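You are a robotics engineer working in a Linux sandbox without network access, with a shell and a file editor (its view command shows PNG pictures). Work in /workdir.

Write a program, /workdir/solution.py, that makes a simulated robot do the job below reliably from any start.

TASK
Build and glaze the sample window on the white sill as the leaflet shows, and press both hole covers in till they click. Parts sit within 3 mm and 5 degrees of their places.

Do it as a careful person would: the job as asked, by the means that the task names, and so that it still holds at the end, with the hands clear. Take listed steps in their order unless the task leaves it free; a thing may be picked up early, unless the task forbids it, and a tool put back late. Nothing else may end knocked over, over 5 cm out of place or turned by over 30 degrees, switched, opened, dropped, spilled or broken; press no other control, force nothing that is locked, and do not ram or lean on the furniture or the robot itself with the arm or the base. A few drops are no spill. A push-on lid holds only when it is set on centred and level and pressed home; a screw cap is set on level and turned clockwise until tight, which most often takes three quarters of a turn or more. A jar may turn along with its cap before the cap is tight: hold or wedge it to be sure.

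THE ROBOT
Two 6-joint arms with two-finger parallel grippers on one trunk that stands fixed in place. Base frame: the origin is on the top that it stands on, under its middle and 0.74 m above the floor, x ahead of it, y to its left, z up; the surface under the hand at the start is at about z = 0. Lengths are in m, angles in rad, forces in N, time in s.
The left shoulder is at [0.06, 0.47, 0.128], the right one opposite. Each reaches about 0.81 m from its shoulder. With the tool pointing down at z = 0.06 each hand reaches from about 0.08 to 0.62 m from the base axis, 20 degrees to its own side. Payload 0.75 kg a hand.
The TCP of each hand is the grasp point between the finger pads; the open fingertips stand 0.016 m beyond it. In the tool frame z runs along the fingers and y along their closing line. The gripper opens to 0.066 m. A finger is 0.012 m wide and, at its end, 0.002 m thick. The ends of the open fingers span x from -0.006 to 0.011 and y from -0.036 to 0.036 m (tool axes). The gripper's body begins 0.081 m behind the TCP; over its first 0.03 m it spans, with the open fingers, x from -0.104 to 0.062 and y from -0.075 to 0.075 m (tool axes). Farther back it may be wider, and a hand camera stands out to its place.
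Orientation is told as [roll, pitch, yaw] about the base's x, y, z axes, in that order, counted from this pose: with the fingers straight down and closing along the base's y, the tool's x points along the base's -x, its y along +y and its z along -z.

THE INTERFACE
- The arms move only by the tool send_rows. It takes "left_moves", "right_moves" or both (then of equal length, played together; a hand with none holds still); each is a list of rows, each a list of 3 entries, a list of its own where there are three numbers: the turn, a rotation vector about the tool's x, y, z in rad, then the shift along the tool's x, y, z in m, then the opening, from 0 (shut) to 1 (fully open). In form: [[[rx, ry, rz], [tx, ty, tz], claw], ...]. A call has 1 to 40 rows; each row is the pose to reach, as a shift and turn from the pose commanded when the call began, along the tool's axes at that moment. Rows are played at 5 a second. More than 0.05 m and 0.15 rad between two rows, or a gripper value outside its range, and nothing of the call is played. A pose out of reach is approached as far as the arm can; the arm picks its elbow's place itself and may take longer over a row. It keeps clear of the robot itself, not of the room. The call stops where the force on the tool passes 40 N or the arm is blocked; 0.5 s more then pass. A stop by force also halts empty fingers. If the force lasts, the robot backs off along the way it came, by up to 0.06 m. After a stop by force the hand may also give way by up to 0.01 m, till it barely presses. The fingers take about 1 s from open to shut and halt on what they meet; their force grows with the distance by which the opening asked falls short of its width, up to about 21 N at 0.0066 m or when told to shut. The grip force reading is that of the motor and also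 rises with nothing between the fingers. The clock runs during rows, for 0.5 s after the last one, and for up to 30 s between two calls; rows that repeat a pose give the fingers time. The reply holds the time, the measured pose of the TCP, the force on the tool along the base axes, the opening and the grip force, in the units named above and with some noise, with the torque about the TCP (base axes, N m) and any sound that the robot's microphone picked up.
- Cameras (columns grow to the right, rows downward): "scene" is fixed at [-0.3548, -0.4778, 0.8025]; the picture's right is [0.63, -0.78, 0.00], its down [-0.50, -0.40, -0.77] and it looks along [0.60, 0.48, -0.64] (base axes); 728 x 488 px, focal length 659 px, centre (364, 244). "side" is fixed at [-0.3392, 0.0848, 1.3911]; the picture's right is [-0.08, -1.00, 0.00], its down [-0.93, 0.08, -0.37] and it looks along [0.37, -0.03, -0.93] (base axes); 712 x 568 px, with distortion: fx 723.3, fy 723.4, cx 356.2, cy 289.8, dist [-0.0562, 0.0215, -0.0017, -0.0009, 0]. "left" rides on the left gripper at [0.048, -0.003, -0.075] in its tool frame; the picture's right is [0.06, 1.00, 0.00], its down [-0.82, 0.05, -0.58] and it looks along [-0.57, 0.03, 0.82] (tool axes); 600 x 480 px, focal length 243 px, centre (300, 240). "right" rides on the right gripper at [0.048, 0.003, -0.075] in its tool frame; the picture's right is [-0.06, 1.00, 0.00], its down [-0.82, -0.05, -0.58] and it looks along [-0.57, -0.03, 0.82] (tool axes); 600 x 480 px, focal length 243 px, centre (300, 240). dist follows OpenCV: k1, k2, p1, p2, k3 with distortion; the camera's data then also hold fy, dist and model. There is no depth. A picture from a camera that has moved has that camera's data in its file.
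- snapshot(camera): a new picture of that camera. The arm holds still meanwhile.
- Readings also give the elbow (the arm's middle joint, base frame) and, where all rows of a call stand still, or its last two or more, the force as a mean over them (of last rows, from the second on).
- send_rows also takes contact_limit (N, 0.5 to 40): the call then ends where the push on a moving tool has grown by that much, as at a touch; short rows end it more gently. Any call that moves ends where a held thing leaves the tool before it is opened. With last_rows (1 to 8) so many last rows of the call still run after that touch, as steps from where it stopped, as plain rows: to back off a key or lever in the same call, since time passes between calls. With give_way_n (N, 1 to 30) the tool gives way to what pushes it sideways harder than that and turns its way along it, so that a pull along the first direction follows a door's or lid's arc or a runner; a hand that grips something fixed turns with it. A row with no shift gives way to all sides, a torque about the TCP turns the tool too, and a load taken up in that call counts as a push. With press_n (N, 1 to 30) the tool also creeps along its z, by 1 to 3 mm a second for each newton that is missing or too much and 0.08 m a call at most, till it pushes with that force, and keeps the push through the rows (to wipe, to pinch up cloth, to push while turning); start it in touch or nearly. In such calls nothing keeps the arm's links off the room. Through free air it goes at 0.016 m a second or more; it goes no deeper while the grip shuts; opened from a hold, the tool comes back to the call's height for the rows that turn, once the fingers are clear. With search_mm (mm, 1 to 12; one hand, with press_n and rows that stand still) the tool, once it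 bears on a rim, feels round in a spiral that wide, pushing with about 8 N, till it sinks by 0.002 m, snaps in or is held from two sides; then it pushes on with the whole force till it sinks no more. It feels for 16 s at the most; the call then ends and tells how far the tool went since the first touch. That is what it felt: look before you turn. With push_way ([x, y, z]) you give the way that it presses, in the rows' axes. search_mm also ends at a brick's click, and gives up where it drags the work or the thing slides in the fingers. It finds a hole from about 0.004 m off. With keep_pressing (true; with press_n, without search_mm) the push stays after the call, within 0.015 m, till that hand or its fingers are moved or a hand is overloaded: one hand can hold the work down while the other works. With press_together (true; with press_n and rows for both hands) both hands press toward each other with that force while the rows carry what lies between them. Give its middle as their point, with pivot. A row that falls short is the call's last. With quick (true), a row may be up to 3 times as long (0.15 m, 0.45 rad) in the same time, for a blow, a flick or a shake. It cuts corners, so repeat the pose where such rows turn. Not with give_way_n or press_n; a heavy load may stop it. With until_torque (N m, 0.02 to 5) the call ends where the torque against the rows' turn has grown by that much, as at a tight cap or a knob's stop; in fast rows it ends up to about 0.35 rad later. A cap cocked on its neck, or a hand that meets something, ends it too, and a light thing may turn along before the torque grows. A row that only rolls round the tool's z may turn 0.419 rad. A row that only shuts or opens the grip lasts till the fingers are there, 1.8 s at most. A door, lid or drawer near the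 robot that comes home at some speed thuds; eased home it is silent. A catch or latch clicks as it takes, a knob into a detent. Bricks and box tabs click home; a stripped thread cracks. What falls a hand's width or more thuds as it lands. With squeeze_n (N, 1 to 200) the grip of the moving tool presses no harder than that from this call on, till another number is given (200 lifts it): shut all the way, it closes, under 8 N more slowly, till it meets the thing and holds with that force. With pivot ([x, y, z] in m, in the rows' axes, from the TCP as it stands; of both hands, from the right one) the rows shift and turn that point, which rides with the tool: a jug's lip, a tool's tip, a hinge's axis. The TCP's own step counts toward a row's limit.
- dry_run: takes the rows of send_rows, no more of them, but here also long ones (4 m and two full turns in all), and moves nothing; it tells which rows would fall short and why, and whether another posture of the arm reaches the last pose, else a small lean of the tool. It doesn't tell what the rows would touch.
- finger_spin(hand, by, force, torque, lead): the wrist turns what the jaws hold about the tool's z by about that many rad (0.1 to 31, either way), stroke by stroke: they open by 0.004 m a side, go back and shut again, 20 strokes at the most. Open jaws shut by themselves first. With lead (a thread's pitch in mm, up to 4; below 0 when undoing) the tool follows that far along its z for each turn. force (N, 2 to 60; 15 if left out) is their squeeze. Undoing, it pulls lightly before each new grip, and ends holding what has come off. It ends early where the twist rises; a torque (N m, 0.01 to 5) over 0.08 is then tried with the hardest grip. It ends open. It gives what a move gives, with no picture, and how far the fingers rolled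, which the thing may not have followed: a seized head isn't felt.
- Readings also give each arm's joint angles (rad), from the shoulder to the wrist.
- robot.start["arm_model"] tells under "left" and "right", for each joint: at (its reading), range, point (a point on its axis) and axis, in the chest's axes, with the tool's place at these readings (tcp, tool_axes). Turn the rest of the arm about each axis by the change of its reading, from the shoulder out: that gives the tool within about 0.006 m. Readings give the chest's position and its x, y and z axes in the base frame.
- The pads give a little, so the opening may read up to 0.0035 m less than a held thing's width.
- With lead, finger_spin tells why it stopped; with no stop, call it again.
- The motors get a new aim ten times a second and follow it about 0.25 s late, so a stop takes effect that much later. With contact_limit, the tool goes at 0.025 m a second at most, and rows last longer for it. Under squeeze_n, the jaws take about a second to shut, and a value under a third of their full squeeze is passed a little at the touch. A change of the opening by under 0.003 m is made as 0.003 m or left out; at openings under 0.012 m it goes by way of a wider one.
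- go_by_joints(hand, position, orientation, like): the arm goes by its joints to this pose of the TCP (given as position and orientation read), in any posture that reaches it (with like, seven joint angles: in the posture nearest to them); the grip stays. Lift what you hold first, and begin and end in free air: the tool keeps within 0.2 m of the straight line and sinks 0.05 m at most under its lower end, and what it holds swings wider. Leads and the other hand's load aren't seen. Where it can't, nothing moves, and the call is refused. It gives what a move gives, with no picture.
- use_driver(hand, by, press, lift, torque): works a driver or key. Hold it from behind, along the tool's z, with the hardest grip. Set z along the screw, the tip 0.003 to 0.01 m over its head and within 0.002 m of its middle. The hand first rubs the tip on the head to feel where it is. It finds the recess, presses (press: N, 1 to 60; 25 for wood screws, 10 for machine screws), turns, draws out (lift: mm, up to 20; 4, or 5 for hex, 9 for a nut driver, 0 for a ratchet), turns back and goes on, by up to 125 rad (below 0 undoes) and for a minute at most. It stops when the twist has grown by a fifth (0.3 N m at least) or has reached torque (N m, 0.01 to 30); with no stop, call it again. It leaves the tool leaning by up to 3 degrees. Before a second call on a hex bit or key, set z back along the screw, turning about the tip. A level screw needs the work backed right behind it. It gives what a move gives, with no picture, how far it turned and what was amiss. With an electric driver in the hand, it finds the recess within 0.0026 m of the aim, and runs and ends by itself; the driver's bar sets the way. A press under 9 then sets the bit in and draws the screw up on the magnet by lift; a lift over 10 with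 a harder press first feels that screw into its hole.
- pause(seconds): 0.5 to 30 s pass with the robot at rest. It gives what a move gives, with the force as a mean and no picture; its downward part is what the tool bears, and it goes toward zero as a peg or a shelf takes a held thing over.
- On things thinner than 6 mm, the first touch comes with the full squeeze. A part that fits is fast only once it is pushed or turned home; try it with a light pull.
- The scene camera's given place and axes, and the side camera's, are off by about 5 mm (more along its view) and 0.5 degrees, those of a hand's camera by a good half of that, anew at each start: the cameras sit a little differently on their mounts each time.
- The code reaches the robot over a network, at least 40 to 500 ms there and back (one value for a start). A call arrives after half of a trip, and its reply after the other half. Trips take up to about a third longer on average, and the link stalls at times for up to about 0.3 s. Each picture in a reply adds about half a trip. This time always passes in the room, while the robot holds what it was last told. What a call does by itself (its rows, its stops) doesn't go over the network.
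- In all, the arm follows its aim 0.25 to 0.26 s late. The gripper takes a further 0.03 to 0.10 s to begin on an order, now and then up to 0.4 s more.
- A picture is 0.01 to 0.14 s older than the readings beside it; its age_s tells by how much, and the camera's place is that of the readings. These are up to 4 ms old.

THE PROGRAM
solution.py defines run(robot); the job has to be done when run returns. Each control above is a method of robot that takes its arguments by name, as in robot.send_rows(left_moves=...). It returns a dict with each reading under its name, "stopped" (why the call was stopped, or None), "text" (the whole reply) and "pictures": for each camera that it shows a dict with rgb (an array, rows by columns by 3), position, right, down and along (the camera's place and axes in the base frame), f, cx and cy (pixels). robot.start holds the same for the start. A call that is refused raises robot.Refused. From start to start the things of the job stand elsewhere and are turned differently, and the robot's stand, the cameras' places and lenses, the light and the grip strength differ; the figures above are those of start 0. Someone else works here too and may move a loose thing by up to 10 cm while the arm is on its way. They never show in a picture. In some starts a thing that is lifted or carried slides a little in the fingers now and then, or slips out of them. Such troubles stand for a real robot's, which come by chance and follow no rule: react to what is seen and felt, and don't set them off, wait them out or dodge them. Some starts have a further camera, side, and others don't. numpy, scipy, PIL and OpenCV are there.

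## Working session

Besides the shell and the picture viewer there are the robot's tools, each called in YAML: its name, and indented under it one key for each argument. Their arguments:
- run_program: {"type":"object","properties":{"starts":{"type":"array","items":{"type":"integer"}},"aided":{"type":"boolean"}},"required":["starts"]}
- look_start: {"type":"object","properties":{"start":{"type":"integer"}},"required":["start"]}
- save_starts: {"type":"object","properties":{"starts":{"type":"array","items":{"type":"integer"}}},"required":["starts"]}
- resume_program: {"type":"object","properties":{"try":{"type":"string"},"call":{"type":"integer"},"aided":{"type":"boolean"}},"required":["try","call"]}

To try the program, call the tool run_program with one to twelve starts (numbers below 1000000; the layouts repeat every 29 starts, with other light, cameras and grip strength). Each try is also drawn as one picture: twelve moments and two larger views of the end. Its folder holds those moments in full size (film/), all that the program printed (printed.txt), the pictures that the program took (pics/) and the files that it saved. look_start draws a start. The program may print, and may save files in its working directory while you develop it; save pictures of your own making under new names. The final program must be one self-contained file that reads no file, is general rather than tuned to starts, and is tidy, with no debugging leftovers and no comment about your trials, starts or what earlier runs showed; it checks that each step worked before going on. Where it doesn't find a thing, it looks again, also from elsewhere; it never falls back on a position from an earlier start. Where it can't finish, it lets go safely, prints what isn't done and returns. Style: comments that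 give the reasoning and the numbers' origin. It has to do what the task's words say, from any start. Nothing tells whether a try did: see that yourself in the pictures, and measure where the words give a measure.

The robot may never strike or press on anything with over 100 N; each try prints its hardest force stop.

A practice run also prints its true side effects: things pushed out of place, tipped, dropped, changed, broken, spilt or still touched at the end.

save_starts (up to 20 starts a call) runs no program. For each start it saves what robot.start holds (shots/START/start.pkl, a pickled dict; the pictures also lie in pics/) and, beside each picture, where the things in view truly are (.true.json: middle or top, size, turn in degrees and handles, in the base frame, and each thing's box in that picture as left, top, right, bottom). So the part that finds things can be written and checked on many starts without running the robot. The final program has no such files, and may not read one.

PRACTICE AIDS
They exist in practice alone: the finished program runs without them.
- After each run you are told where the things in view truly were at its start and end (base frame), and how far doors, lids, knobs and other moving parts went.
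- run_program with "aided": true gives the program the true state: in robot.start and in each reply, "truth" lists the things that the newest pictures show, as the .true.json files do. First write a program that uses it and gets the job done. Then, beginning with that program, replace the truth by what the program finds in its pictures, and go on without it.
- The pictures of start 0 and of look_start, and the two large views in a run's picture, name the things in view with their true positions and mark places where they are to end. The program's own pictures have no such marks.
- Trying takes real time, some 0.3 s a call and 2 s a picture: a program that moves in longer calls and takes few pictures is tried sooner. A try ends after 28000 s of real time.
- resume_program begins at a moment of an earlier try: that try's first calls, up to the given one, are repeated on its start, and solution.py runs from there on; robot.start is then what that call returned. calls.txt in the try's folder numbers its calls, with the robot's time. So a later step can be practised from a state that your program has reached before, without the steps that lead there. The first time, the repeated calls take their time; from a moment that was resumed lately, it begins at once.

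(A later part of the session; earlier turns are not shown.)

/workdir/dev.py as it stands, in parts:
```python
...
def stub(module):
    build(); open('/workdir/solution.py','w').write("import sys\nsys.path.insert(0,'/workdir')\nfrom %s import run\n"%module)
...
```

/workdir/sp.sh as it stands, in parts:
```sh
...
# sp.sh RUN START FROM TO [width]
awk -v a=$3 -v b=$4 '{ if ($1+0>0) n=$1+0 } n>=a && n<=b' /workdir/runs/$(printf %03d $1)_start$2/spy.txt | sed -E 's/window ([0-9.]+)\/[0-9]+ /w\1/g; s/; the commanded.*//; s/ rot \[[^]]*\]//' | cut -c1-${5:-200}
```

```bash
cd /workdir && cat src/90_hands.py | sed -n 1,330p
```

```text
# ---------------------------------------------------------------------------
# Taking, carrying and seating parts
# ---------------------------------------------------------------------------

def offset(pose, goal):
    """By how much pose misses goal: the shift of its origin and the turn, in the base's axes."""
    return np.r_[pose[:3, 3] - goal[:3, 3], to_twist(pose @ inverse(goal))[3:]]


def between_pads(in_hand, grasp):
    """The part's pose in the tool once the pads have centred it and turned it square to them."""
    twist = to_twist(shift(*-PAD) @ in_hand @ grasp @ shift(*PAD)) * [1, 0, 1, 0, 1, 0]
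    return shift(*PAD) @ from_twist(twist) @ shift(*-PAD) @ inverse(grasp)


def leaning(end, along, height, tilt):
    """A pane's pose over its seat, with the lower corner at that end (1 or -1) moved along
    toward its groove and up by height, and the other corner raised by tilt."""
    corner = shift(end * PANE_HALF * MM)
    return corner @ shift(end * along, 0, height) @ turn(1, end * tilt) @ inverse(corner)


class Insertion:
    """Lowers a held part into its place, looking again at each stage: the arm's errors change
    with its posture, and the part may slide in the fingers at any time."""

    def __init__(self, hands, arm, seat, place):
        self.hands, self.arm, self.seat, self.place = hands, arm, seat, place
        self.thing, self.entry = arm.holding, place.entry
        self.rim = apply(seat, [0, 0, self.entry])
        self.aim = seat     # the seat as this arm has to aim for it
        # If the arm reaches that high, even a part that has slid all the way arrives over the rim.
        heights = self.entry + np.array([arm.longest_slide() + 0.008, 0.03, 0.02, 0.013])
        self.hover = max(heights[in_range(arm.solve(self.tool(shift(z=heights))))], default=heights[-1])
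        hands.room.travel(arm, arm.solve(self.tool(shift(z=self.hover))))
        poses = [shift(z=self.hover / 2), np.eye(4)] + (self.hook()[:1] if self.thing.shape in PANES else [])
        self.watched = place.watched and hands.room.watch(arm, self.rim, seat, self.tool(np.array(poses)))
        self.look()

    def tool(self, pose):
        """The tool's pose that has the part at this pose over its seat."""
        return self.aim @ pose @ inverse(self.thing.in_hand)

    def miss(self):
        return offset(self.arm.pose() @ self.thing.in_hand, self.aim)

    def look(self, guided=False):
        headroom = max(self.miss()[2], 0) + 3 * MM
        self.aim = inverse(self.hands.see_held(self.arm, self.rim, self.watched, headroom, guided)) @ self.seat

    def is_in(self, height, guided=False):
        """Whether no corner is further than height from where it belongs: a part that has
        caught on a rim swings between the pads, and its other side sinks on."""
        self.look(guided)
        corners, miss = self.thing.shape.corners, self.miss()
        proud = apply(self.arm.pose() @ self.thing.in_hand, corners) - apply(self.aim, corners)
        return proud[:, 2].max() < height and norm(miss[:2]) < 5 * MM and norm(miss[3:5]) < 6 * DEG

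    def hook(self):
        """A pane has 1.8 mm of play along its length and no chamfer to guide it. So one corner goes
        in first, 4 mm short of its groove's bottom, and moves up to that before the other follows.
        It leans the way that keeps the joints further from their stops."""
        def ease(poses):
            joints = self.arm.solve(self.tool(np.array(poses)))
            return np.nan_to_num(np.minimum(joints - JOINT_LOW, JOINT_HIGH - joints), nan=-1).min()

        steps = ((-2.3, 5, 6), (-2.3, -8, 6), (1.5, -8, 6), (1.5, -13, 0))
        return max(([leaning(end, along * MM, self.entry + up * MM, tilt * DEG) for along, up, tilt in steps]
                    for end in (-1, 1)), key=ease)

    def attempt(self, aside):
        """Tells whether the part went all the way down, aimed that far aside."""
        arm, room, entry = self.arm, self.hands.room, self.entry

        def move(pose, **options):
            self.hands.move(arm, shift(*aside) @ self.tool(pose), **options)

        # A part that has slid may ask the fingers into the window, or the elbow to go straight.
        intrusion = room.intrusion(self.seat @ inverse(self.thing.in_hand), arm.gap)
        elbow = arm.solve(self.tool(shift(z=entry + 0.013)))[2]
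        if intrusion > 3.5 * MM or not elbow > JOINT_LOW[2] - 0.05:
            raise Trouble(f'the {self.place.name} has shifted too far in the fingers')
        move(shift(z=entry + 0.013))
        self.look()
        depth = min(entry, 0.008)       # well past the chamfers, which are 2 to 5 mm high
        if self.thing.shape in PANES:
            for n, pose in enumerate(self.hook()):
                move(pose, pace=0.004, free=n == 0)
        else:
            move(shift(z=entry + 0.003))
            stopped = arm.stir(shift(*aside) @ self.tool(shift(z=entry - depth - 0.5 * MM)), 0.8 * MM)
            if stopped:
                raise Trouble(stopped)
        if not self.is_in(entry - 0.45 * depth):
            return False
        guided = entry > 0.02
        if guided:
            move(shift(z=0.016), pace=0.008, free=False)
            self.look(guided)
        move(shift(z=-0.002), pace=0.005, free=False)
        if self.is_in(2 * MM, guided):
            return True
        # Pushed with 10 N and this near, it is past every rim; a clear pane's height shows no better.
        move(shift(z=-0.005), pace=0.005, free=False)
        return self.is_in(min(9 * MM, 0.55 * entry), guided)

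    def draw_back(self):
        rise = min(self.entry + 0.02, self.hover) - self.miss()[2]
        self.hands.move(self.arm, shift(z=rise) @ self.arm.pose())
        self.look()


class Hands:
    def __init__(self, room, jig, places):
        self.room, self.jig, self.places = room, jig, places

    def move(self, arm, goal, **options):
        stopped = arm.glide(goal, **options)
        if stopped:
            raise Trouble(stopped)

    def see_loose(self, view, thing, slack):
        """Correct a resting part's pose from a close picture."""
        sights, blockers = [(view, view.pose)], self.opaque(thing)
        reaches = (12, 8, 6, 4, 3, 2) if slack > 3 * MM else (6, 4, 3, 2)
        steps = np.array([[0, 0], [1, 0], [-1, 0], [0, 1], [0, -1]]) * slack
        fit = best_fit((resting_fit(thing.shape, shift(*step) @ thing.pose, sights, slack, reaches, blockers)
                        for step in steps), 0.65)
        if fit.merit < 0.45:
            thing.lose()
            raise Trouble(f'the {thing.shape.name} is not where it was')
        thing.pose, thing.clearness = fit.pose, fit.merit

    def was_mistaken(self, view, thing):
        """From afar a part's quarter turns look much alike, and so do a stile and the mullion.
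        Tells whether this close picture has put such a mistake right."""
        shape, pose, sights, blockers = thing.shape, thing.pose, [(view, view.pose)], self.opaque(thing)
        if shape in (*PANES, RAIL):
            return False
        # Only a part that was once lost may have tumbled.
        turns = CUBE_TURNS if thing.last_seen is not None else turn(2, np.arange(4) * np.pi / 2)
        floor = (pose - grounded(shape, pose))[2, 3]
        starts = [shift(z=floor) @ grounded(shape, start)
                  for start in pose @ shift(*shape.middle) @ turns @ shift(*-shape.middle)]
        rivals = [other for other in self.room.things if shape is STILE and other.shape is MULLION]
        fits = ((who, resting_fit(who.shape, start, sights, 4 * MM, (9, 6, 4, 3, 2), blockers))
                for who in [thing] + rivals if not who.fixed for start in starts)
        # The mullion's shape earns at most 0.8 of a stile's on a stile, and on the mullion no less
        # than that one even where the second groove hardly shows against something white.
        (who, fit), worth = best_of(fits, lambda pair: pair[1].worth * (1 if pair[0] is thing else 1.15))
        # Fits of one pose differ by 2 in 100 and a sample or two; the likest wrong one, a stile
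        # on its head, loses 7 in 100.
        if worth < 1.04 * resting_fit(shape, pose, sights, 2 * MM, (3, 2), blockers).worth + 2:
            return False
        thing.pose, who.pose = who.pose, fit.pose
        return True

    def see_window(self, view, near):
        """The correction that brings this picture's arm into line with the sill, near that point."""
        room = self.room
        built = joined([(JIG, np.eye(4))] + [(p.shape, p.pose) for p in self.places if p.thing])
        blockers = [(a.holding.shape, a.pose() @ a.holding.in_hand) for a in room.arms if a.holding]
        blockers += self.opaque(*[thing for thing in room.things if thing.fixed])
        fit = fit_edges(built, self.jig.pose, [(view, view.pose)], shift(*near),
                        [3 * MM, 3 * MM, 2 * MM, 0.01, 0.01, 0.01], (8, 6, 4, 3, 2), blockers)
        return self.jig.pose @ inverse(fit.pose) if fit.merit > 0.4 else np.eye(4)

    def sights(self, arm, near, watched):
        """New pictures with their cameras' poses, brought into line with the sill near that point.
        A watching hand sees what the working one can't: how far a long part, which that one's
        camera sees end on, sticks out each way."""
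        views = [arm.look()] + [self.room.other(arm).look() for _ in range(watched)]
        for view in views:
            view.blockers = [self.room.hand(self.room.other(view.arm))]
        return [(view, view.pose if near is None else self.see_window(view, near) @ view.pose) for view in views]

    def opaque(self, *but):
        return [(shape, pose) for shape, pose in self.room.blockers(*but) if shape not in PANES]

    def see_held(self, arm, near=None, watched=False, headroom=1.0, guided=False):
        """Correct the pose of a part in the hand, where it may have slid down by up to headroom,
        been pushed up or, unless it is guided, swung between the pads. Tells the correction for
        the arm near that point of the window."""
        thing, sights = arm.holding, self.sights(arm, near, watched)
        tool, blockers = sights[0][1] @ inverse(arm.mount), self.opaque(thing)
        pads = tool @ shift(*PAD)
        pads = pads @ turn(1, np.arctan2(-pads[2, 0], -pads[2, 2]))     # z as nearly down as the pads allow
        square = inverse(pads) @ tool @ between_pads(thing.in_hand, thing.grasp)
        # One camera's depth is 2 mm unsure, and must not pass for a slide to the side.
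        sigma = np.array([(2 if watched else 0.7) * MM, 0.5 * MM, 2 * MM, 0.007, 0.04, 0.01])

        def fits(slides, swings):
            for slide, swing in itertools.product(slides, swings):
                start = pads @ shift(z=slide * MM) @ turn(1, swing * DEG) @ square
                yield fit_edges(thing.shape, start, sights, pads, sigma, (10, 7, 5, 3, 2), blockers)

        def change(fit):
            """In units of what the edges can't tell from no change: 1.5 mm and 2 degrees."""
            moved = to_twist(inverse(pads) @ fit.pose @ inverse(square))
            return max(norm(moved[:3]) / (1.5 * MM), abs(moved[4]) / (2 * DEG)), moved[2]

        def merit(fit):
            """A slide is rare, so it has to fit clearly better; and the pads must still be on the part."""
            size, down = change(fit)
            if down > headroom or box_distance(apply(inverse(fit.pose), pads[None, :3, 3]), thing.shape.bulk) > 9 * MM:
                return 0
            return fit.merit - 0.1 * ramp(size, 1, 3)

        # The camera rides with the part. So if its edges show where they did, and about as
        # clearly, it hasn't moved; a wider search could only mistake the background for it.
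        fit = fit_edges(thing.shape, pads @ square, sights, pads, sigma * [1, 1, 0.5, 1, 0.4, 1], (4, 3, 2), blockers)
        if fit.merit < max(0.8 * thing.clearness, 0.45) or change(fit)[0] > 1:
            fit, score = best_of(itertools.chain([fit], fits((*range(0, 41, 5), -5, -10), [0])), merit,
                                 max(0.95 * thing.clearness, 0.75))
            if score < 0.75 * thing.clearness and not guided:
                fit, score = best_of([fit, *fits((0, 7, 14, 22, 30, -7, -15), (-6, 6, -13, 13, -22, 22))], merit)
            if score < 0.38:
                raise Trouble(f'the {thing.shape.name} does not show in the hand as it should')
        thing.clearness = (thing.clearness + fit.merit) / 2
        thing.in_hand = inverse(tool) @ fit.pose
        return sights[0][1] @ inverse(sights[0][0].pose)

    def take(self, carry):
        """Tells whether the part was taken; it isn't if it stands otherwise than the plan supposed."""
        room, arm, thing = self.room, carry.arm, carry.thing
        thing.pose = carry.start
        room.park(room.other(arm))
        arm.opening = carry.width + SPARE
        room.travel(arm, arm.solve(thing.pose @ carry.grasp @ shift(z=-BACK_OFF)))
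        view = arm.look()
        self.see_loose(view, thing, 6 * MM)
        if self.was_mistaken(view, thing):
            return False
        if thing.shape is COVER and abs(thing.pose[2, 2]) > 0.9:    # round, so its turn means nothing
            thing.pose = shift(*(thing.pose - carry.start)[:3, 3]) @ carry.start
        moved = offset(thing.pose, carry.start)
        if norm(moved[:3]) > 8 * MM or norm(moved[3:]) > 8 * DEG:
            return False
        try:
            self.close_on(carry)
        except Trouble:
            arm.grip(carry.width + SPARE)
            arm.glide(arm.pose() @ shift(z=-BACK_OFF))
            raise
        arm.holding, thing.grasp = thing, carry.grasp
        thing.in_hand = between_pads(inverse(arm.pose()) @ thing.pose, carry.grasp)
        self.move(arm, shift(z=carry.rise) @ arm.pose())
        return True

    def close_on(self, carry):
        arm, thing, tool = carry.arm, carry.thing, carry.thing.pose @ carry.grasp
        for back in (0.024, 0.01, 0, 0, 0, 0):
            self.move(arm, tool @ shift(z=-back))
            # A stretched arm may overshoot, and a block leaves the fingertips only 1.5 mm over the sill.
            if back == 0 and (np.abs(offset(arm.pose(), tool)[:3]) < np.array([2.5, 2.5, 1.8]) * MM).all():
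                break
        self.see_loose(arm.look(), thing, 2 * MM)
        arm.grip(0)
        # The pads give by up to 3.5 mm.
        if not -3.7 * MM < arm.gap - carry.width < 1.5 * MM:
            thing.lose()
            raise Trouble(f'the fingers did not close on the {thing.shape.name}')

    def shove(self, thing):
        """For a part that no grasp suits. It is looked for afresh in any case, since it may
        also lie otherwise than it seemed to."""
        room, plan = self.room, thing.shape not in PANES and plan_shove(self.room, thing)
        try:
            if not plan:
                raise Trouble('no hand can bring it to its place')
            arm, tools = plan
            thing.failed.append((arm, tools[0]))    # if another shove is needed, this one was no good
            room.park(room.other(arm))
            arm.grip(0)
            room.travel(arm, arm.solve(tools[0]))
            for tool in tools:
                self.move(arm, tool, pace=0.006)
            thing.pose = shift(*(tools[-1] - tools[0])[:3, 3]) @ thing.pose
        finally:
            thing.lose()

    def let_go(self, arm, spare):
        thing = arm.holding
        thing.pose = arm.pose() @ thing.in_hand
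        arm.grip(arm.gap + MM + spare)
        arm.holding = thing.in_hand = None
        self.move(arm, arm.pose() @ shift(z=-BACK_OFF), pace=0.008)

    def set_down(self, arm, pose):
        thing, heights = arm.holding, np.array([0.035, 0.018, 0.008, -0.001])
        tools = shift(z=heights) @ pose @ inverse(thing.in_hand)
        self.room.travel(arm, arm.solve(tools[0]))
        watched = thing.shape in PANES and self.room.watch(arm, apply(pose, thing.shape.middle), pose, tools)
        try:
            self.see_held(arm, watched=watched)
        except Trouble:
            # If it has slid, it meets the table early, which only pushes it back up.
            thing.in_hand = inverse(thing.grasp)
        for height in heights[1:]:
            stopped = arm.glide(shift(z=height) @ pose @ inverse(thing.in_hand), pace=0.007, free=height > 0)
            if stopped and self.room.lowest(arm, arm.pose()) > 0.015:
                raise Trouble(stopped)
            if stopped:
                break
        self.let_go(arm, SPARE)
        thing.pose = grounded(thing.shape, pose)
        self.see_loose(arm.look(), thing, 4 * MM)

    def stand_up(self, arm):
        """Turn a leaning pane upright while its foot bears its weight. A foot that has caught in
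        the mouth of a slot finds the way in under a light push, and the pane follows once let go."""
        thing = arm.holding
        upright = upright_on_foot(arm.pose() @ thing.in_hand)
        lean = to_twist(inverse(upright) @ arm.pose() @ thing.in_hand)
        for share, deeper in ((0.7, 1), (0.4, 2), (0.15, 3), (0, 4), (0, 8)):
            pose = shift(z=-deeper * MM) @ upright @ from_twist(share * lean)
            self.move(arm, pose @ inverse(thing.in_hand), pace=0.004, free=False)
        self.let_go(arm, SPARE)
        if (upright - thing.pose)[2, 3] > 5 * MM:
            thing.lose()        # it is looked for in the slots first
        else:
            thing.pose = upright

    def seat(self, arm, seat, place):
        thing, insertion = arm.holding, Insertion(self, arm, seat, place)
        # The pads centre the part along their closing line. Across that the picture may be off by
        # more than the chamfers take up (2 mm), so further tries aim to either side.
        along, heard = arm.pose()[:3, 1] * [1, 1, 0], self.room.link.clicks
```

```bash
cd /workdir && cat src/95_job.py src/70_survey.py; ls runs/047_start142 runs/047_start141 | head -60
```

```text
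# ---------------------------------------------------------------------------
# The job
# ---------------------------------------------------------------------------

class Job:
    def __init__(self, robot):
        self.room = Room(robot)
        self.survey = Survey(self.room)
        self.places = window()
        self.hands = Hands(self.room, self.survey.jig, self.places)
        self.latest = None      # the part that was last taken

    def planner(self, part, place):
        return Planner(self.room, part, place, self.survey.jig.pose @ place.pose)

    def plan(self, place, own):
        """The next carry toward bringing one of the parts own to this place; None if there is none."""
        room = self.room
        for part in own:
            carry = self.planner(part, place).choose()
            if carry:
                return carry
        # If it is only that other parts stand too close for the hand, set one aside.
        skin = apply(own[0].pose, place.shape.skin)
        gaps = {other: box_distance(apply(inverse(other.pose), skin), other.shape.bulk)
                for other in self.survey.parts if not other.fixed and other is not own[0]}
        near = [other for other in sorted(gaps, key=gaps.get) if gaps[other] < 0.08]
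        everything, room.things = room.things, [thing for thing in room.things if thing not in near]
        helps = near and self.planner(own[0], place).choose()
        room.things = everything
        for other in near if helps else []:
            its_place = next(p for p in self.places if p.shape is other.shape and not p.thing)
            carry = self.planner(other, its_place).by_the_table(RESTS[other.shape][0])
            if carry:
                return carry
        return None

    def step(self, place):
        """One carry toward filling this place."""
        hands, room = self.hands, self.room
        for arm in room.arms:
            hands.recover(arm)
        self.survey.find_missing()
        # Like parts are shared out from left to right, as their places are.
        own = sorted((part for part in self.survey.parts if part.shape is place.shape and not part.fixed),
                     key=lambda part: (part is not self.latest, -part.middle()[1]))
        leaning = is_leaning(own[0])
        carry = Righting(room, own[0]).direct() if leaning else self.plan(place, own)
        if not carry:
            return hands.shove(own[0])
        thing = self.latest = carry.thing
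        try:
            if not hands.take(carry):
                return
        except Trouble:
            thing.failed.append((carry.arm, carry.start @ carry.grasp))
            raise
        thing.failed.clear()
        if leaning:
            return hands.stand_up(carry.arm)
        if not carry.place:
            return hands.set_down(carry.arm, carry.pose)
        (hands.fit_cover if place.shape is COVER else hands.seat)(carry.arm, carry.pose, place)
        thing.fixed, place.thing = True, thing

    def fill(self, place):
        for _ in range(12):
            if place.thing:
                return
            try:
                self.step(place)
            except Trouble as trouble:
                print(f'{place.name}: {trouble}')
        if not place.thing:
            raise Hopeless(f'the {place.name} could not be seated')

    def finish(self):
        for arm in self.room.arms:
            try:
                self.hands.recover(arm)
                self.room.park(arm)
            except (Trouble, Hopeless) as trouble:
                print(f'The {arm.side} hand could not be put away: {trouble}')

    def run(self):
        try:
            self.survey.run()
            for place in self.places:
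                self.fill(place)
        except Exception as trouble:    # whatever it is, the hands must still be put away
            print(f'Stopped: {trouble!r}')
        self.finish()
        undone = [place.name for place in self.places if not place.thing]
        print('Not done: ' + ', '.join(undone) if undone else 'The window is built and both covers have clicked.')


def run(robot):
    Job(robot).run()


# ---------------------------------------------------------------------------
# Finding the things
# ---------------------------------------------------------------------------

class Survey:
    """Calibrates the arms and finds everything on the table."""

    def __init__(self, room):
        self.room = room
        self.views = []
        self.jig, self.leaflet = Thing(JIG, fixed=True), Thing(LEAFLET, fixed=True)
        self.rack, self.tray = Thing(RACK, fixed=True), Thing(TRAY, fixed=True)
        self.parts = [Thing(place.shape) for place in window()]
        room.things += [self.jig, self.leaflet, self.rack, self.tray] + self.parts
        self.calibration = None

    def first_look(self):
        """The sill and the leaflet, roughly, from where the cameras are at the start."""
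        room = self.room
        pictures = room.link.readings['pictures']
        hands = [View(pictures[arm.side], arm) for arm in room.arms]
        views = hands + [View(pictures[name]) for name in ('scene', 'side') if name in pictures]
        self.jig.pose, _ = flat_search(views, JIG, np.arange(0.16, 0.46, 0.008), np.arange(-0.25, 0.25, 0.012),
                                       np.arange(-3, 4) * 0.1, [0.005, 0.008, 0.05])
        self.calibration = Calibration(room.arms, self.jig)
        for view in hands:
            self.calibration.see_fingers(view)
        self.find_leaflet(views)

    def find_leaflet(self, views):
        self.leaflet.pose, _ = flat_search(views, LEAFLET, np.arange(0.33, 0.65, 0.01), np.arange(-0.3, 0.3, 0.02),
                                           np.arange(-4, 5) * 0.08, [0.008, 0.015, 0.05])

    def refit_leaflet(self):
        """White parts in front of the leaflet make it seem nearer than it is; its outline doesn't."""
        first = self.leaflet.pose
        self.find_leaflet(self.views)
        sights = [(view, view.pose) for view in self.views]
        starts = [self.leaflet.pose, first] + [self.leaflet.pose @ shift(x) for x in np.arange(0.02, 0.11, 0.02)]
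        fit = best_fit((fit_edges(LEAFLET, start, sights, start, [0.01, 0.01, MM, 0.003, 0.003, 0.05],
                                  (12, 9, 6, 4, 3, 2)) for start in starts), 0.65)
        if fit.merit > FAINT_FIT:
            self.leaflet.pose = fit.pose

    def calibrate(self, arm):
        """Pictures of the sill; if too few of them show it clearly, more from further off."""
        side = np.sign(arm.shoulder[1])
        # Along the sill toward the arm, distance, yaw and pitch: the joints' offsets can only
        # be told apart from postures that differ in all of them.
        postures = ((0.10, 0.25, 0, 0), (0.14, 0.22, -90, 20), (0.02, 0.2, -75, -20),
                    (0.12, 0.2, 20, -25), (0.17, 0.19, 90, 0), (0.08, 0.21, 150, 15))
        for extra in (0, 0.04, 0.08):
            for along, distance, yaw, pitch in postures:
                target = apply(self.jig.pose, [0, side * along, SILL_TOP * MM])
                views = (self.room.look_at(arm, target, distance + extra + further, TRAVEL_FLOOR, but=[self.jig],
                                           yaw=side * yaw * DEG, pitch=pitch * DEG) for further in (0, 0.03, 0.06))
                view = next(filter(None, views), None)
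                if view:
                    self.views.append(view)
                    self.calibration.see_fingers(view)
                    self.calibration.see_sill(view)
            if self.calibration.count(arm) >= 4:
                return
        raise Hopeless(f'the {arm.side} hand does not see the sill clearly')

    def sweep(self, arm, turned=0, distance=0.34):
        """Pictures from high up that cover the arm's half of the table from two directions."""
        side = np.sign(arm.shoulder[1])
        views = [self.room.look_at(arm, [x, side * y, 0], distance, TRAVEL_FLOOR, yaw=side * (yaw + turned) * DEG,
                                   but=self.room.things)
                 for x, y, yaw in ((0.1, 0.1, 120), (0.05, 0.28, 0), (0.22, 0.27, 0), (0.42, 0.15, -20),
                                   (0.52, 0.38, 0), (0.32, 0.46, -30), (0.38, 0.36, -90))]
        return list(filter(None, views))

    def look_round(self, arm, point, turned):
        """Pictures from three sides of what lies under point, and of the table there."""
        below = self.room.obstacles()
        top = below[(norm(below[:, :2] - point[:2]) < 0.03) & (below[:, 2] < point[2] + 0.01), 2].max(initial=0)
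        views = [self.room.look_at(arm, [*point[:2], z], 0.27 - z / 2, TRAVEL_FLOOR, yaw=(yaw + turned) * DEG,
                                   but=self.room.things)
                 for z in ([top, 0] if top > 0.08 else [0]) for yaw in (-120, 0, 120)]
        return list(filter(None, views))

    def missing(self, *shapes):
        return [part for part in self.parts if part.pose is None and (not shapes or part.shape in shapes)]

    def search(self, views, upright=True):
        """Look for the missing parts in these pictures, the large ones first: a small part's
        colours also fit inside a large one."""
        finder = Finder(self.room, views)
        if self.rack.pose is None:
            finder.find([self.rack])
        if self.missing(*PANES) and self.rack.pose is not None:
            finder.find_panes(self.missing(*PANES), self.rack)
        if self.tray.pose is None:
            finder.find([self.tray])
        for shapes in ([BLUE_PANE], [RAIL], [STILE, MULLION], [BLOCK], [SPIGOT], [COVER]):
            if self.missing(*shapes):
                finder.find(self.missing(*shapes), upright)

    def run(self):
        self.first_look()
        for arm in self.room.arms:
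            self.room.park(self.room.other(arm))
            self.calibrate(arm)
            self.views += self.sweep(arm)
        self.refit_leaflet()
        self.search(self.views)
        self.views = []

    def find_missing(self):
        """Look again for what was not found, was moved or has fallen: round where it was last
        seen, then there with the other hand, then over the whole table from new directions."""
        room, views = self.room, []
        for effort in range(4):
            if not self.missing():
                return
            lost = [part for part in self.missing() if part.last_seen is not None]
            if effort < 2 and lost:
                arm = sorted(room.arms, key=lambda a: norm((a.shoulder - lost[0].last_seen)[:2]))[effort]
                room.park(room.other(arm))
                views += self.look_round(arm, lost[0].last_seen, 60 * effort)
            elif effort >= 2:
                for arm in room.arms:
                    room.park(room.other(arm))
                    views += self.sweep(arm, turned=(90, -60)[effort - 2], distance=0.3)
            if views:
                self.search(views, upright=not lost)
                for part in lost:
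                    if part.shape not in PANES:
                        Finder(room, views).find_fallen(part)
                    elif part.pose is None:
                        Finder(room, views).find_leaning(part, self.rack)
        if self.missing():
            raise Hopeless(f'the {self.missing()[0].shape.name} is nowhere to be seen')
runs/047_start141:
calls.txt
film
film.png
log.pkl
m814.pkl
o059.jpg
o063.jpg
o068.jpg
o070.jpg
o073.jpg
o075.jpg
o079.jpg
o233.jpg
o237.jpg
o242.jpg
o244.jpg
o247.jpg
o249.jpg
o253.jpg
o451.jpg
o455.jpg
o460.jpg
o462.jpg
o465.jpg
o467.jpg
o471.jpg
o492.jpg
o518.jpg
o540.jpg
o544.jpg
o550.jpg
o552.jpg
o555.jpg
o557.jpg
o561.jpg
o563.jpg
o567.jpg
o572.jpg
o574.jpg
o577.jpg
o579.jpg
o583.jpg
o585.jpg
o589.jpg
o595.jpg
o597.jpg
o600.jpg
o602.jpg
o604.jpg
o607.jpg
o609.jpg
o611.jpg
o614.jpg
o616.jpg
o618.jpg
o621.jpg
o623.jpg
o625.jpg
o628.jpg
```

```bash
cd /workdir && echo '"/workdir/runs/047_start142/m303.pkl"' > from.json; python -c "import dev; dev.stub('y1')"; cat solution.py; ls runs/047_start142/*.pkl; cat y3.py; cat drops3.json; tail -30 runs/047_start142/spy.txt | cut -c1-200
```

```text
import sys
sys.path.insert(0,'/workdir')
from y1 import run
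runs/047_start142/log.pkl
runs/047_start142/m303.pkl
runs/047_start142/s056.pkl
runs/047_start142/s079.pkl
runs/047_start142/s102.pkl
runs/047_start142/s124.pkl
runs/047_start142/s147.pkl
runs/047_start142/s169.pkl
runs/047_start142/s191.pkl
runs/047_start142/s214.pkl
runs/047_start142/s239.pkl
runs/047_start142/s264.pkl
runs/047_start142/s289.pkl
runs/047_start142/s303.pkl
# practice driver: lets the green pane slip once on its way, to exercise the recovery
import spy,dev,full,sys,os,json,numpy as np
from full import *
PLAN=json.load(open('/workdir/drops3.json'))
def run(robot):
    natural=any(t['name']=='white head rail' and abs(t['centre'][0]-.153)+abs(t['centre'][1]-.049)<.003 for t in robot.start.get('truth',[]))
    robot=dev.Logged(robot,limit=2200,seconds=3600); job=full.Job(robot)
    spy.install(robot,job)
    rng=np.random.default_rng(int(abs(robot.start['left_position'][0]*1e5+robot.start['right_position'][1]*1e4))+PLAN['seed'])
    drops=set() if natural else {'green pane'}
    old=Hands.seat
    def seat(s,arm,pose,place):
        if place.name in drops:
            drops.discard(place.name)
            route=s.room.route(arm,arm.solve(shift(z=place.entry+.04)@pose@inverse(arm.holding.in_hand)))
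            if route is None: return old(s,arm,pose,place)
            path=densely(route,.01); T=forward(arm.shoulder,path)[:,:3,3]; gone=np.r_[0,np.cumsum(norm(np.diff(T,axis=0)))]
            k=min(max(np.searchsorted(gone,rng.uniform(*PLAN['gone'])),1),len(path)-1)
            arm.follow(path[1:k+1]); spy.P(robot.n,'LET FALL',place.name,(apply(arm.pose()@arm.holding.in_hand,[0,0,0])*1e3).round())
            arm.opening=0.012; arm.play([arm.aim],free=False); arm.glide(shift(z=.03)@arm.pose()); arm.grip(0); raise Trouble('let fall')
        return old(s,arm,pose,place)
    Hands.seat=seat
    fm=Survey.find_missing
    def find_missing(s):
        if s.missing(*PANES): dev.save(job,'m%03d.pkl'%robot.n,full); spy.P(robot.n,'SAVED')
        return fm(s)
    Survey.find_missing=find_missing
    try: job.run()
    finally: sys.stdout.flush()
{"seed":1,"gone":[0.0,0.14]}
  322 l to [314. 452. 215.]  
  324 l to [370. 366. 214.]  
  326 l to [340. 450. 285.]  
  327 r to [ 111. -111.  225.]  
  329 r to [  50. -223.  215.]  
  332 r to [ 220. -252.  221.]  
  334 r to [ 413. -134.  222.]  
  336 r to [ 521. -362.  214.]  
  338 r to [ 310. -446.  224.]  
  340 r to [ 361. -362.  221.]  
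341 search 17 views 0s: green p MISSING
  342 r to [ 340. -451.  284.]  
  343 l to [ 92.  96. 217.]  
  345 l to [ 47. 250. 212.]  
  347 l to [217. 280. 214.]  
  349 l to [422. 160. 213.]  
  351 l to [521. 385. 209.]  
  353 l to [322. 467. 216.]  
  355 l to [388. 363. 215.]  
  357 l to [341. 449. 286.]  
  358 r to [ 85. -90. 224.]  
  360 r to [  41. -254.  223.]  
  362 r to [ 214. -286.  223.]  
  364 r to [ 414. -162.  217.]  
  366 r to [ 515. -394.  215.]  
  368 r to [ 324. -479.  222.]  
  370 r to [ 391. -365.  223.]  
371 search 31 views 0s: green p MISSING
371 TROUBLE! Hopeless('the green pane is nowhere to be seen') 
  372 r to [ 342. -452.  287.]  
```

resume_program:
  try: "runs/047_start142"
  call: 303
  aided: true

```text
start 142: the program ran to its end; ended at 1091 s after 265 calls; force stops 0; side effects: none; picture: runs/048_start142/film.png
truly, at the start (base frame, m): frame spigot middle [0.376, -0.307, 0.023], turned 104.0 degrees; white window stile middle [0.437, -0.011, 0.052], turned 127.0 degrees; frame spigot middle [0.065, -0.203, 0.023], turned -176.0 degrees; white window mullion middle [0.435, 0.06, 0.052], turned -118.0 degrees; frame spigot middle [0.219, -0.105, 0.023], turned -3.0 degrees; white window stile middle [0.466, -0.307, 0.052], turned 149.0 degrees; blue setting block middle [0.261, 0.412, 0.009], turned -6.0 degrees; blue setting block middle [0.074, 0.054, 0.009], turned -79.0 degrees; blue setting block middle [0.502, 0.253, 0.009], turned 92.0 degrees; blue setting block middle [0.429, 0.204, 0.009], turned 165.0 degrees; green tinted pane middle [0.371, 0.365, 0.055], turned -90.0 degrees; blue tinted pane middle [0.431, 0.365, 0.055], turned -90.0 degrees; white head rail middle [0.235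, 0.151, 0.019], turned 75.0 degrees; black hole cover middle [0.241, -0.461, 0.008], turned -40.0 degrees; black hole cover middle [0.027, -0.33, 0.008], turned -93.0 degrees; leaflet middle [0.601, -0.049, 0.133], turned -88.0 degrees
truly, at the end (base frame, m): frame spigot middle [0.341, -0.158, 0.043], turned -90.0 degrees; white window stile middle [0.341, 0.193, 0.092], turned -90.0 degrees; frame spigot middle [0.341, 0.02, 0.043], turned 90.0 degrees; white window mullion middle [0.341, 0.019, 0.092], turned -90.0 degrees; frame spigot middle [0.341, 0.198, 0.043], turned 90.0 degrees; white window stile middle [0.342, -0.154, 0.092], turned 90.0 degrees; blue setting block middle [0.342, 0.146, 0.044], turned 90.0 degrees; blue setting block middle [0.341, -0.106, 0.044], turned 90.0 degrees; blue setting block middle [0.341, 0.072, 0.044], turned 90.0 degrees; blue setting block middle [0.341, -0.032, 0.044], turned 90.0 degrees; green tinted pane middle [0.342, 0.11, 0.092], turned -90.0 degrees; blue tinted pane middle [0.342, -0.071, 0.092], turned 90.0 degrees; white head rail middle [0.341, 0.019, 0.148], turned -90.0 degrees; black hole cover middle [0.341, -0.159, 0.167], turned -65.0 degrees; black hole cover middle [0.342, 0.197, 0.167], turned -21.0 degrees
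The window is built and both covers have clicked.
```

```bash
cd /workdir && cat runs/048_start142/spy.txt | sed -E 's/window ([0-9.]+)\/[0-9]+ /w\1/g; s/; the commanded.*//; s/ rot \[[^]]*\]//' | cut -c1-220 | head -110; cat runs/048_start142/printed.txt; cat solution.py; cat from.json
```

```text
  304 l to [378. 362. 188.]  
  306 l to [372. 365. 185.]  
  308 l to [370. 360. 185.]  
309 search 3 views 0s: green p MISSING
  310 l to [418. 476.  88.]  
  311 _loose green  0.92/105 [1.4 0.0 0.4 0.2 -0.0 0.1] 
  312 l dz -15.2 miss [0.2 0.2 1.8] Fz -4  
  313 l dz -10.5 miss [0.2 -1.0 1.8] Fz -4  
  314 l dz -8.1 miss [-1.2 -0.7 -0.3] Fz 5  
  315 _loose green  0.96/80 [-0.3 0.4 -0.1 -0.0 0.0 0.0] 
  317 grip 0.0 -> 5.6 moved [-0.5 -0.2 -0.0] 
  318 l dz 0.0 miss [0.1 0.1 0.0] Fz 0  
  319 l dz -1.0 miss [1.2 0.1 0.2] Fz -6  
  320 l dz -1.2 miss [1.3 -0.0 -0.4] Fz -6  
  321 l dz -0.6 miss [1.7 0.0 -0.1] Fz -5  
  322 l dz -0.9 miss [1.5 -0.3 0.0] Fz -5  
  323 l dz -4.0 miss [1.7 -0.5 1.8] Fz 4  
  325 grip 20.6 -> 20.5 moved [0.1 -0.3 0.1] 
  326 l dz 35.7 miss [0.6 0.1 -0.0] Fz -6  
  327 l to [378. 379. 183.]  
  329 l to [374. 378. 184.]  
  331 l to [372. 374. 184.]  
332 search 3 views 0s: green p [374 369  57] up1.0
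332 PLAN green pane left from [374. 369.  57.] tilt 0/0 w 6 pad [0.0 0.0 62.0] cost 0.0 direct (0s, t=52)
  333 l to [375. 365. 130.]  
  334 _loose green  0.82/162 [0.3 0.8 0.5 -0.1 -0.2 -0.1] 
  335 l dz -25.3 miss [0.7 -0.1 -0.0] Fz 4  
  336 l dz -14.0 miss [0.7 0.1 -0.1] Fz 4  
  337 l dz -9.9 miss [0.4 0.3 -0.3] Fz 5  
  338 _loose green  0.94/294 [0.2 0.6 2.6 0.3 -0.3 0.2] 
  340 grip 0.0 -> 5.6 moved [-0.6 -0.2 -0.4] 
  341 l dz 35.0 miss [-1.7 1.8 -2.7] Fz -10  
  342 l to [344. 105. 263.]  
  343 r to [219.  77. 232.]  
  345 held w0.87[-1.0 -0.8 -0.8] w0.84[0.5 -0.7 0.1] green  0.90/383 [0.8 -0.2 0.5 -0.2 -0.7 -0.2] slid [0.8 0.5 -0.7] AT [1.5 2.6 152.3 -0.5 -0.6 0.6] TRUE [  1   1 148] t1
  346 l dz -38.0 miss [0.1 0.2 2.0] Fz 5  
  348 held w0.85[-0.8 -0.8 -0.3] w0.84[0.5 -0.7 0.1] green  0.79/348 [-0.3 -0.1 -7.0 0.1 -0.5 0.0] slid [-0.4 3.0 -0.5] AT [-0.4 -0.7 112.7 -0.6 0.2 -0.3] TRUE [ -1  -2 112] t0
  349 l dz 1.5 miss [0.6 -0.2 -0.0] Fz 4  
  350 l dz -13.0 miss [0.4 -0.1 -0.9] Fz 2  
  351 l dz 0.9 miss [0.8 -0.7 -1.2] Fz 3  
  352 l dz -11.7 miss [0.5 -0.0 -0.4] Fz -6  
  354 held w0.80[-0.4 -1.1 0.5] w0.84[0.8 -0.9 0.3] green  0.84/333 [-1.0 0.1 -0.3 -0.1 0.3 0.0] slid [-0.9 -0.3 0.3] AT [0.6 1.1 87.4 0.2 -0.2 0.2] TRUE [ 1  0 87] t1
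  355 l dz -71.4 miss [0.8 -1.4 -0.4] Fz 2  
  357 held w0.72[0.1 -0.3 1.3] w0.83[0.6 -1.3 0.8] green  0.83/255 [0.3 0.1 -0.3 -0.2 0.1 0.1] slid [0.3 -0.3 0.1] AT [0.5 -1.4 15.1 0.2 -0.1 0.1] TRUE [ 0 -2 15] t1
  358 l dz -17.1 miss [1.1 -1.2 1.7] Fz 12  
  360 held w0.75[0.1 -0.0 1.0] w0.86[1.0 -0.7 0.3] green  0.84/206 [-0.0 0.1 -10.1 -0.4 0.4 -0.3] slid [0.0 -0.1 0.4] AT [1.4 -0.9 0.2 0.1 -0.3 0.4] TRUE [ 1 -2  0] t0
  362 grip 18.6 -> 18.5 moved [0.7 -0.4 0.1] 
  363 l dz 45.0 miss [0.9 -0.2 1.0] Fz -7  
  365 seated w0.73[-0.1 -0.7 0.9] w0.78[0.9 -0.9 0.1] green  0.80/180 [0.6 0.0 0.3 -0.1 -0.2 0.0] 
  truth [0.342, 0.107, 0.092] yaw -90.0 tilt 0 [0.043, 0.141]
365 PLAN blue pane left from [434. 362.  57.] tilt -30/-30 w 6 pad [0.0 0.0 62.0] cost 1.8 direct (0s, t=101)
  366 r to [ 344. -452.  294.]  
  367 l to [434. 335. 128.]  
  368 _loose blue p 0.66/88 [3.5 0.2 0.8 -0.1 0.3 -0.5] 
  369 l dz -25.5 miss [-0.6 0.3 -1.9] Fz 2  
  370 l dz -10.3 miss [0.2 -0.6 0.1] Fz 5  
  371 l dz -8.8 miss [0.5 -0.5 -0.2] Fz 4  
  372 _loose blue p 0.75/108 [0.9 -0.5 0.4 0.4 -0.2 0.3] 
  374 grip 0.0 -> 5.6 moved [-1.5 0.3 -0.2] 
  375 l dz 35.0 miss [-1.4 0.4 -2.4] Fz -9  
  376 l to [347. -67. 248.]  
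  377 r to [ 209. -102.  204.]  
  379 held w0.87[-0.1 0.1 -0.4] w0.84[1.1 -0.0 -0.1] blue p 0.80/245 [-0.4 -0.5 0.4 0.2 -0.2 -0.2] slid [-0.1 0.5 -0.2] AT [3.5 1.9 133.1 0.4 -0.4 0.2] TRUE [  4   1 132] t1
379 INTRUSION 0.3
  380 l dz -18.8 miss [0.2 2.7 -1.4] Fz 7  
  382 held w0.88[-0.3 0.4 -0.5] w0.84[1.2 -0.1 -0.3] blue p 0.79/243 [0.1 -0.4 -0.2 0.1 0.1 -0.2] slid [0.0 -0.2 0.1] AT [0.7 2.5 113.1 0.1 -0.1 0.2] TRUE [  1   2 111] t0
  383 l dz 1.1 miss [0.0 2.1 -1.6] Fz 2  
  384 l dz -11.4 miss [0.1 0.3 0.1] Fz -3  
  385 l dz -0.1 miss [-2.5 0.3 -1.1] Fz 2  
  386 l dz -11.7 miss [-0.6 -0.1 0.9] Fz -9  
  388 held w0.81[-0.2 0.1 -0.9] w0.85[-0.1 0.5 0.4] blue p 0.75/266 [-1.0 -0.2 0.6 0.2 -0.1 0.1] slid [-0.6 1.0 -0.1] AT [-0.6 0.7 89.0 -0.4 -0.2 -0.5] TRUE [ 0  2 88] t0
  389 l dz -73.0 miss [0.4 -0.4 1.8] Fz 2  
  391 held w0.69[-0.5 0.5 0.3] w0.86[0.3 0.4 0.1] blue p 0.79/177 [1.7 -0.3 -0.6 0.1 0.7 -0.2] slid [1.2 -1.3 0.7] AT [-0.2 1.4 17.2 0.1 0.2 1.0] TRUE [ 0  0 16] t0
  392 l dz -19.2 miss [-0.0 -0.2 2.8] Fz 5  
  394 held w0.70[-0.3 0.8 0.5] w0.86[-0.2 -0.2 0.5] blue p 0.78/89 [-0.0 -0.4 -0.4 -0.0 0.9 -0.4] slid [-0.2 -0.3 0.9] AT [-0.2 0.7 1.0 0.6 -0.1 0.5] TRUE [ 0 -1  1] t1
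  396 grip 18.6 -> 18.5 moved [-0.2 -0.6 -1.4] 
  397 l dz 38.8 miss [-1.0 -0.4 5.1] Fz -0  
  399 seated w0.60[-0.5 -0.0 -0.1] w0.80[-0.3 -0.4 0.6] blue p 0.83/126 [1.0 0.0 -0.3 0.2 0.2 0.3] 
  truth [0.342, -0.071, 0.092] yaw 90.0 tilt 0 [0.043, 0.141]
399 PLAN head rail left from [237. 149.  19.] tilt 8/8 w 36 pad [0.0 0.0 23.5] cost 0.3 direct (0s, t=154)
  400 r to [ 344. -451.  284.]  
  401 l to [236. 136.  86.]  
  402 _loose head r 0.98/252 [0.1 0.2 -0.2 -0.1 0.0 0.1] 
  403 l dz -28.9 miss [0.5 0.5 0.2] Fz 4  
  404 l dz -14.1 miss [-0.7 0.6 -0.6] Fz 4  
  405 l dz -9.4 miss [0.9 0.6 -0.1] Fz 4  
  406 _loose head r 0.98/285 [0.4 -0.1 -0.2 0.0 0.0 0.0] 
  408 grip 0.0 -> 35.6 moved [-0.5 -0.1 -0.4] 
  409 l dz 15.0 miss [-1.8 1.8 -3.6] Fz -11  
  410 l to [340.  24. 210.]  
  411 r to [218.  16. 233.]  
  413 held w0.00[0.0 0.0 0.0] w0.83[1.0 0.3 0.5] head r 0.86/543 [-0.0 -0.1 4.8 0.4 0.1 -0.2] slid [-0.6 4.7 0.1] AT [-3.6 0.8 43.2 0.0 -0.4 -0.4] TRUE [-3  0 43] t0
  414 l dz -15.2 miss [1.1 -1.9 0.8] Fz 2  
  416 held w0.00[0.0 0.0 0.0] w0.81[1.0 0.2 0.6] head r 0.86/586 [0.2 -0.1 0.2 0.5 0.0 -0.2] slid [0.2 0.2 0.0] AT [1.2 -2.1 28.6 -0.5 -0.4 0.3] TRUE [ 2 -2 27] t1
  417 l dz -10.6 miss [0.5 -0.5 -1.8] Fz 2  
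  418 l stir miss [0.5 -0.2 -0.4] Fz 0  
  420 held w0.00[0.0 0.0 0.0] w0.82[0.6 -0.3 -0.4] head r 0.88/580 [-0.2 -0.2 -0.8 0.3 0.0 -0.2] slid [-0.1 -0.8 0.0] AT [0.6 -0.0 6.9 -0.0 0.3 0.0] TRUE [ 1 -1  6] t1
  421 l dz -8.9 miss [0.6 -0.7 2.8] Fz 4  
  423 held w0.00[0.0 0.0 0.0] w0.81[0.5 -0.4 -0.4] head r 0.90/559 [-0.2 -0.1 0.2 0.2 -0.2 -0.2] slid [-0.2 0.1 -0.2] AT [0.5 -0.4 0.6 -0.1 0.1 0.1] TRUE [ 1 -1  0] t0
  425 grip 48.6 -> 48.5 moved [-0.1 -0.4 1.0] 
  426 l dz 44.6 miss [-0.3 -0.9 4.3] Fz -7  
  428 seated w0.91[0.1 -0.6 -5.3] w0.80[0.6 -0.3 -0.4] head r 0.67/469 [-0.4 -0.3 -3.4 -0.1 -0.4 -0.1] 
  truth [0.341, 0.019, 0.148] yaw -90.0 tilt 0 [0.129, 0.166]
464 PLAN left hole cover right from [  30. -332.    9.] tilt 15/15 w 21 pad [0.0 0.0 14.0] cost 2.1 [210.   0.] (11s, t=217)
  465 l to [340. 449. 292.]  
  466 r to [  27. -309.   74.]  
  467 _loose hole c 0.98/36 [-0.2 0.0 -0.5 -0.0 -0.0 -0.3] 
  468 r dz -26.8 miss [0.3 1.4 -0.1] Fz 7  
  469 r dz -13.4 miss [1.2 0.6 0.3] Fz 5  
  470 r dz -9.9 miss [-0.1 0.3 -0.5] Fz 5  
The window is built and both covers have clicked.
import sys
sys.path.insert(0,'/workdir')
from y1 import run
"/workdir/runs/047_start142/m303.pkl"
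```

View /workdir/runs/048_start142/film.png

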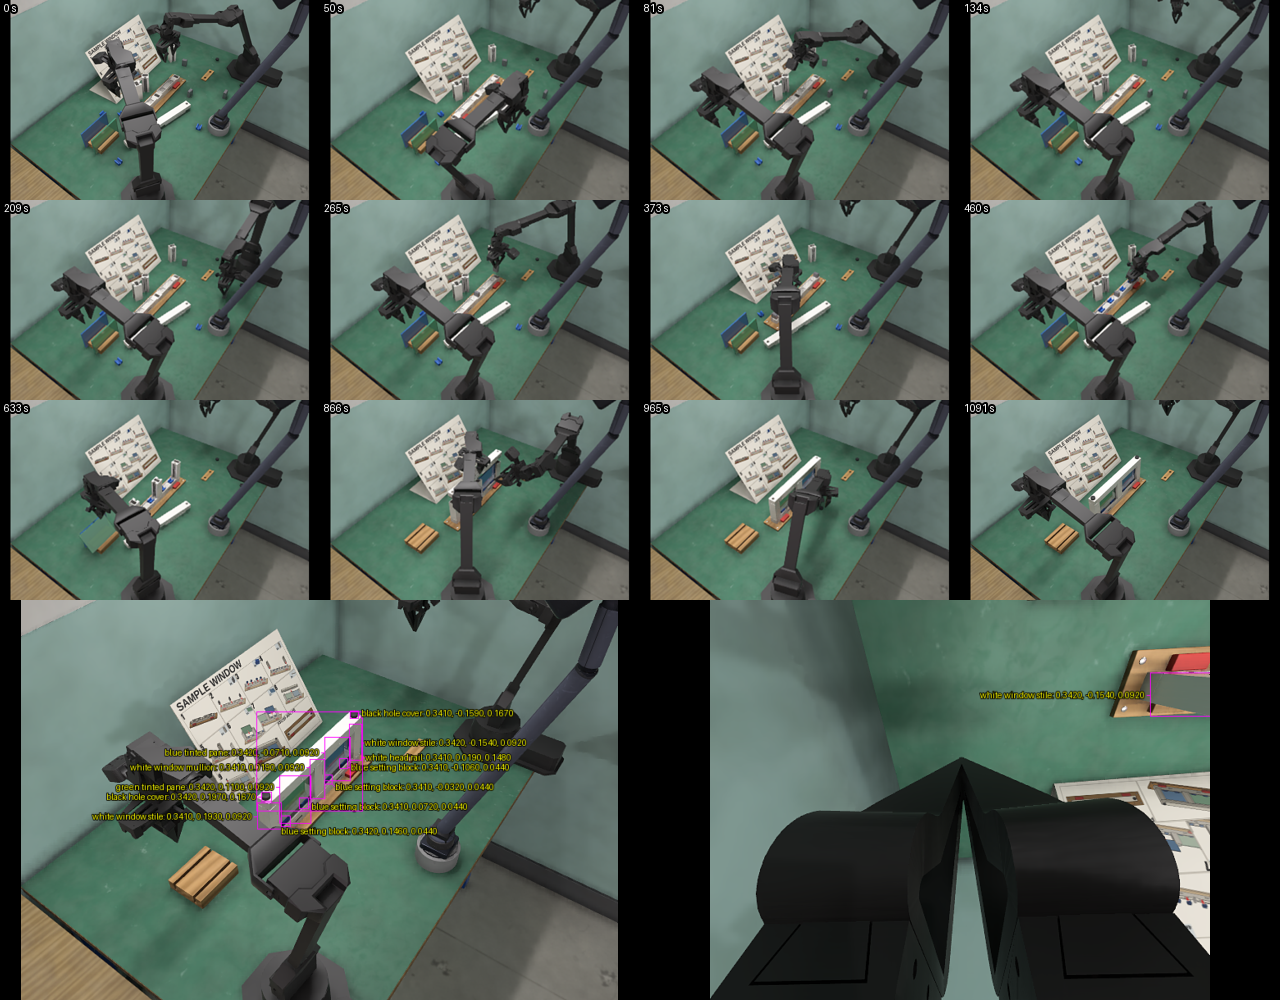

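```bash
cd /workdir && echo '"/workdir/runs/047_start141/m814.pkl"' > from.json; cat from.json; ls runs/047_start141/m*.pkl
```

```text
"/workdir/runs/047_start141/m814.pkl"
runs/047_start141/m814.pkl
```

resume_program:
  try: "runs/047_start141"
  call: 814
  aided: true

```text
start 141: the program ran to its end; ended at 1129 s after 215 calls; force stops 0; side effects: none; picture: runs/049_start141/film.png
truly, at the start (base frame, m): frame spigot middle [0.262, -0.167, 0.023], turned -173.0 degrees; white window stile middle [0.519, -0.396, 0.052], turned -53.0 degrees; frame spigot middle [0.396, -0.556, 0.023], turned -117.0 degrees; white window mullion middle [0.569, -0.313, 0.052], turned 52.0 degrees; frame spigot middle [0.152, -0.376, 0.023], turned -158.0 degrees; white window stile middle [0.53, -0.477, 0.052], turned -96.0 degrees; blue setting block middle [0.432, 0.021, 0.009], turned 126.0 degrees; blue setting block middle [0.293, 0.261, 0.009], turned -153.0 degrees; blue setting block middle [0.173, 0.279, 0.009], turned -43.0 degrees; blue setting block middle [0.114, 0.338, 0.009], turned -137.0 degrees; green tinted pane middle [0.371, 0.315, 0.055], turned -90.0 degrees; blue tinted pane middle [0.431, 0.315, 0.055], turned -90.0 degrees; white head rail middle [0.198, -0.006, 0.019], turned -91.0 degrees; black hole cover middle [0.408, -0.337, 0.008], turned 76.0 degrees; black hole cover middle [0.269, -0.42, 0.008], turned -92.0 degrees; leaflet middle [0.593, -0.027, 0.133], turned -97.0 degrees
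truly, at the end (base frame, m): frame spigot middle [0.341, 0.148, 0.043], turned -90.0 degrees; white window stile middle [0.341, 0.143, 0.092], turned -90.0 degrees; frame spigot middle [0.341, -0.03, 0.043], turned -90.0 degrees; white window mullion middle [0.341, -0.03, 0.092], turned 90.0 degrees; frame spigot middle [0.341, -0.208, 0.043], turned 90.0 degrees; white window stile middle [0.341, -0.204, 0.092], turned 90.0 degrees; blue setting block middle [0.341, -0.156, 0.044], turned 90.0 degrees; blue setting block middle [0.341, -0.082, 0.044], turned 90.0 degrees; blue setting block middle [0.341, 0.022, 0.044], turned -89.0 degrees; blue setting block middle [0.341, 0.096, 0.044], turned 90.0 degrees; green tinted pane middle [0.341, 0.059, 0.092], turned -90.0 degrees; blue tinted pane middle [0.341, -0.119, 0.092], turned -90.0 degrees; white head rail middle [0.342, -0.03, 0.148], turned -90.0 degrees; black hole cover middle [0.341, 0.148, 0.167], turned 150.0 degrees; black hole cover middle [0.342, -0.208, 0.167], turned -38.0 degrees
The window is built and both covers have clicked.
```

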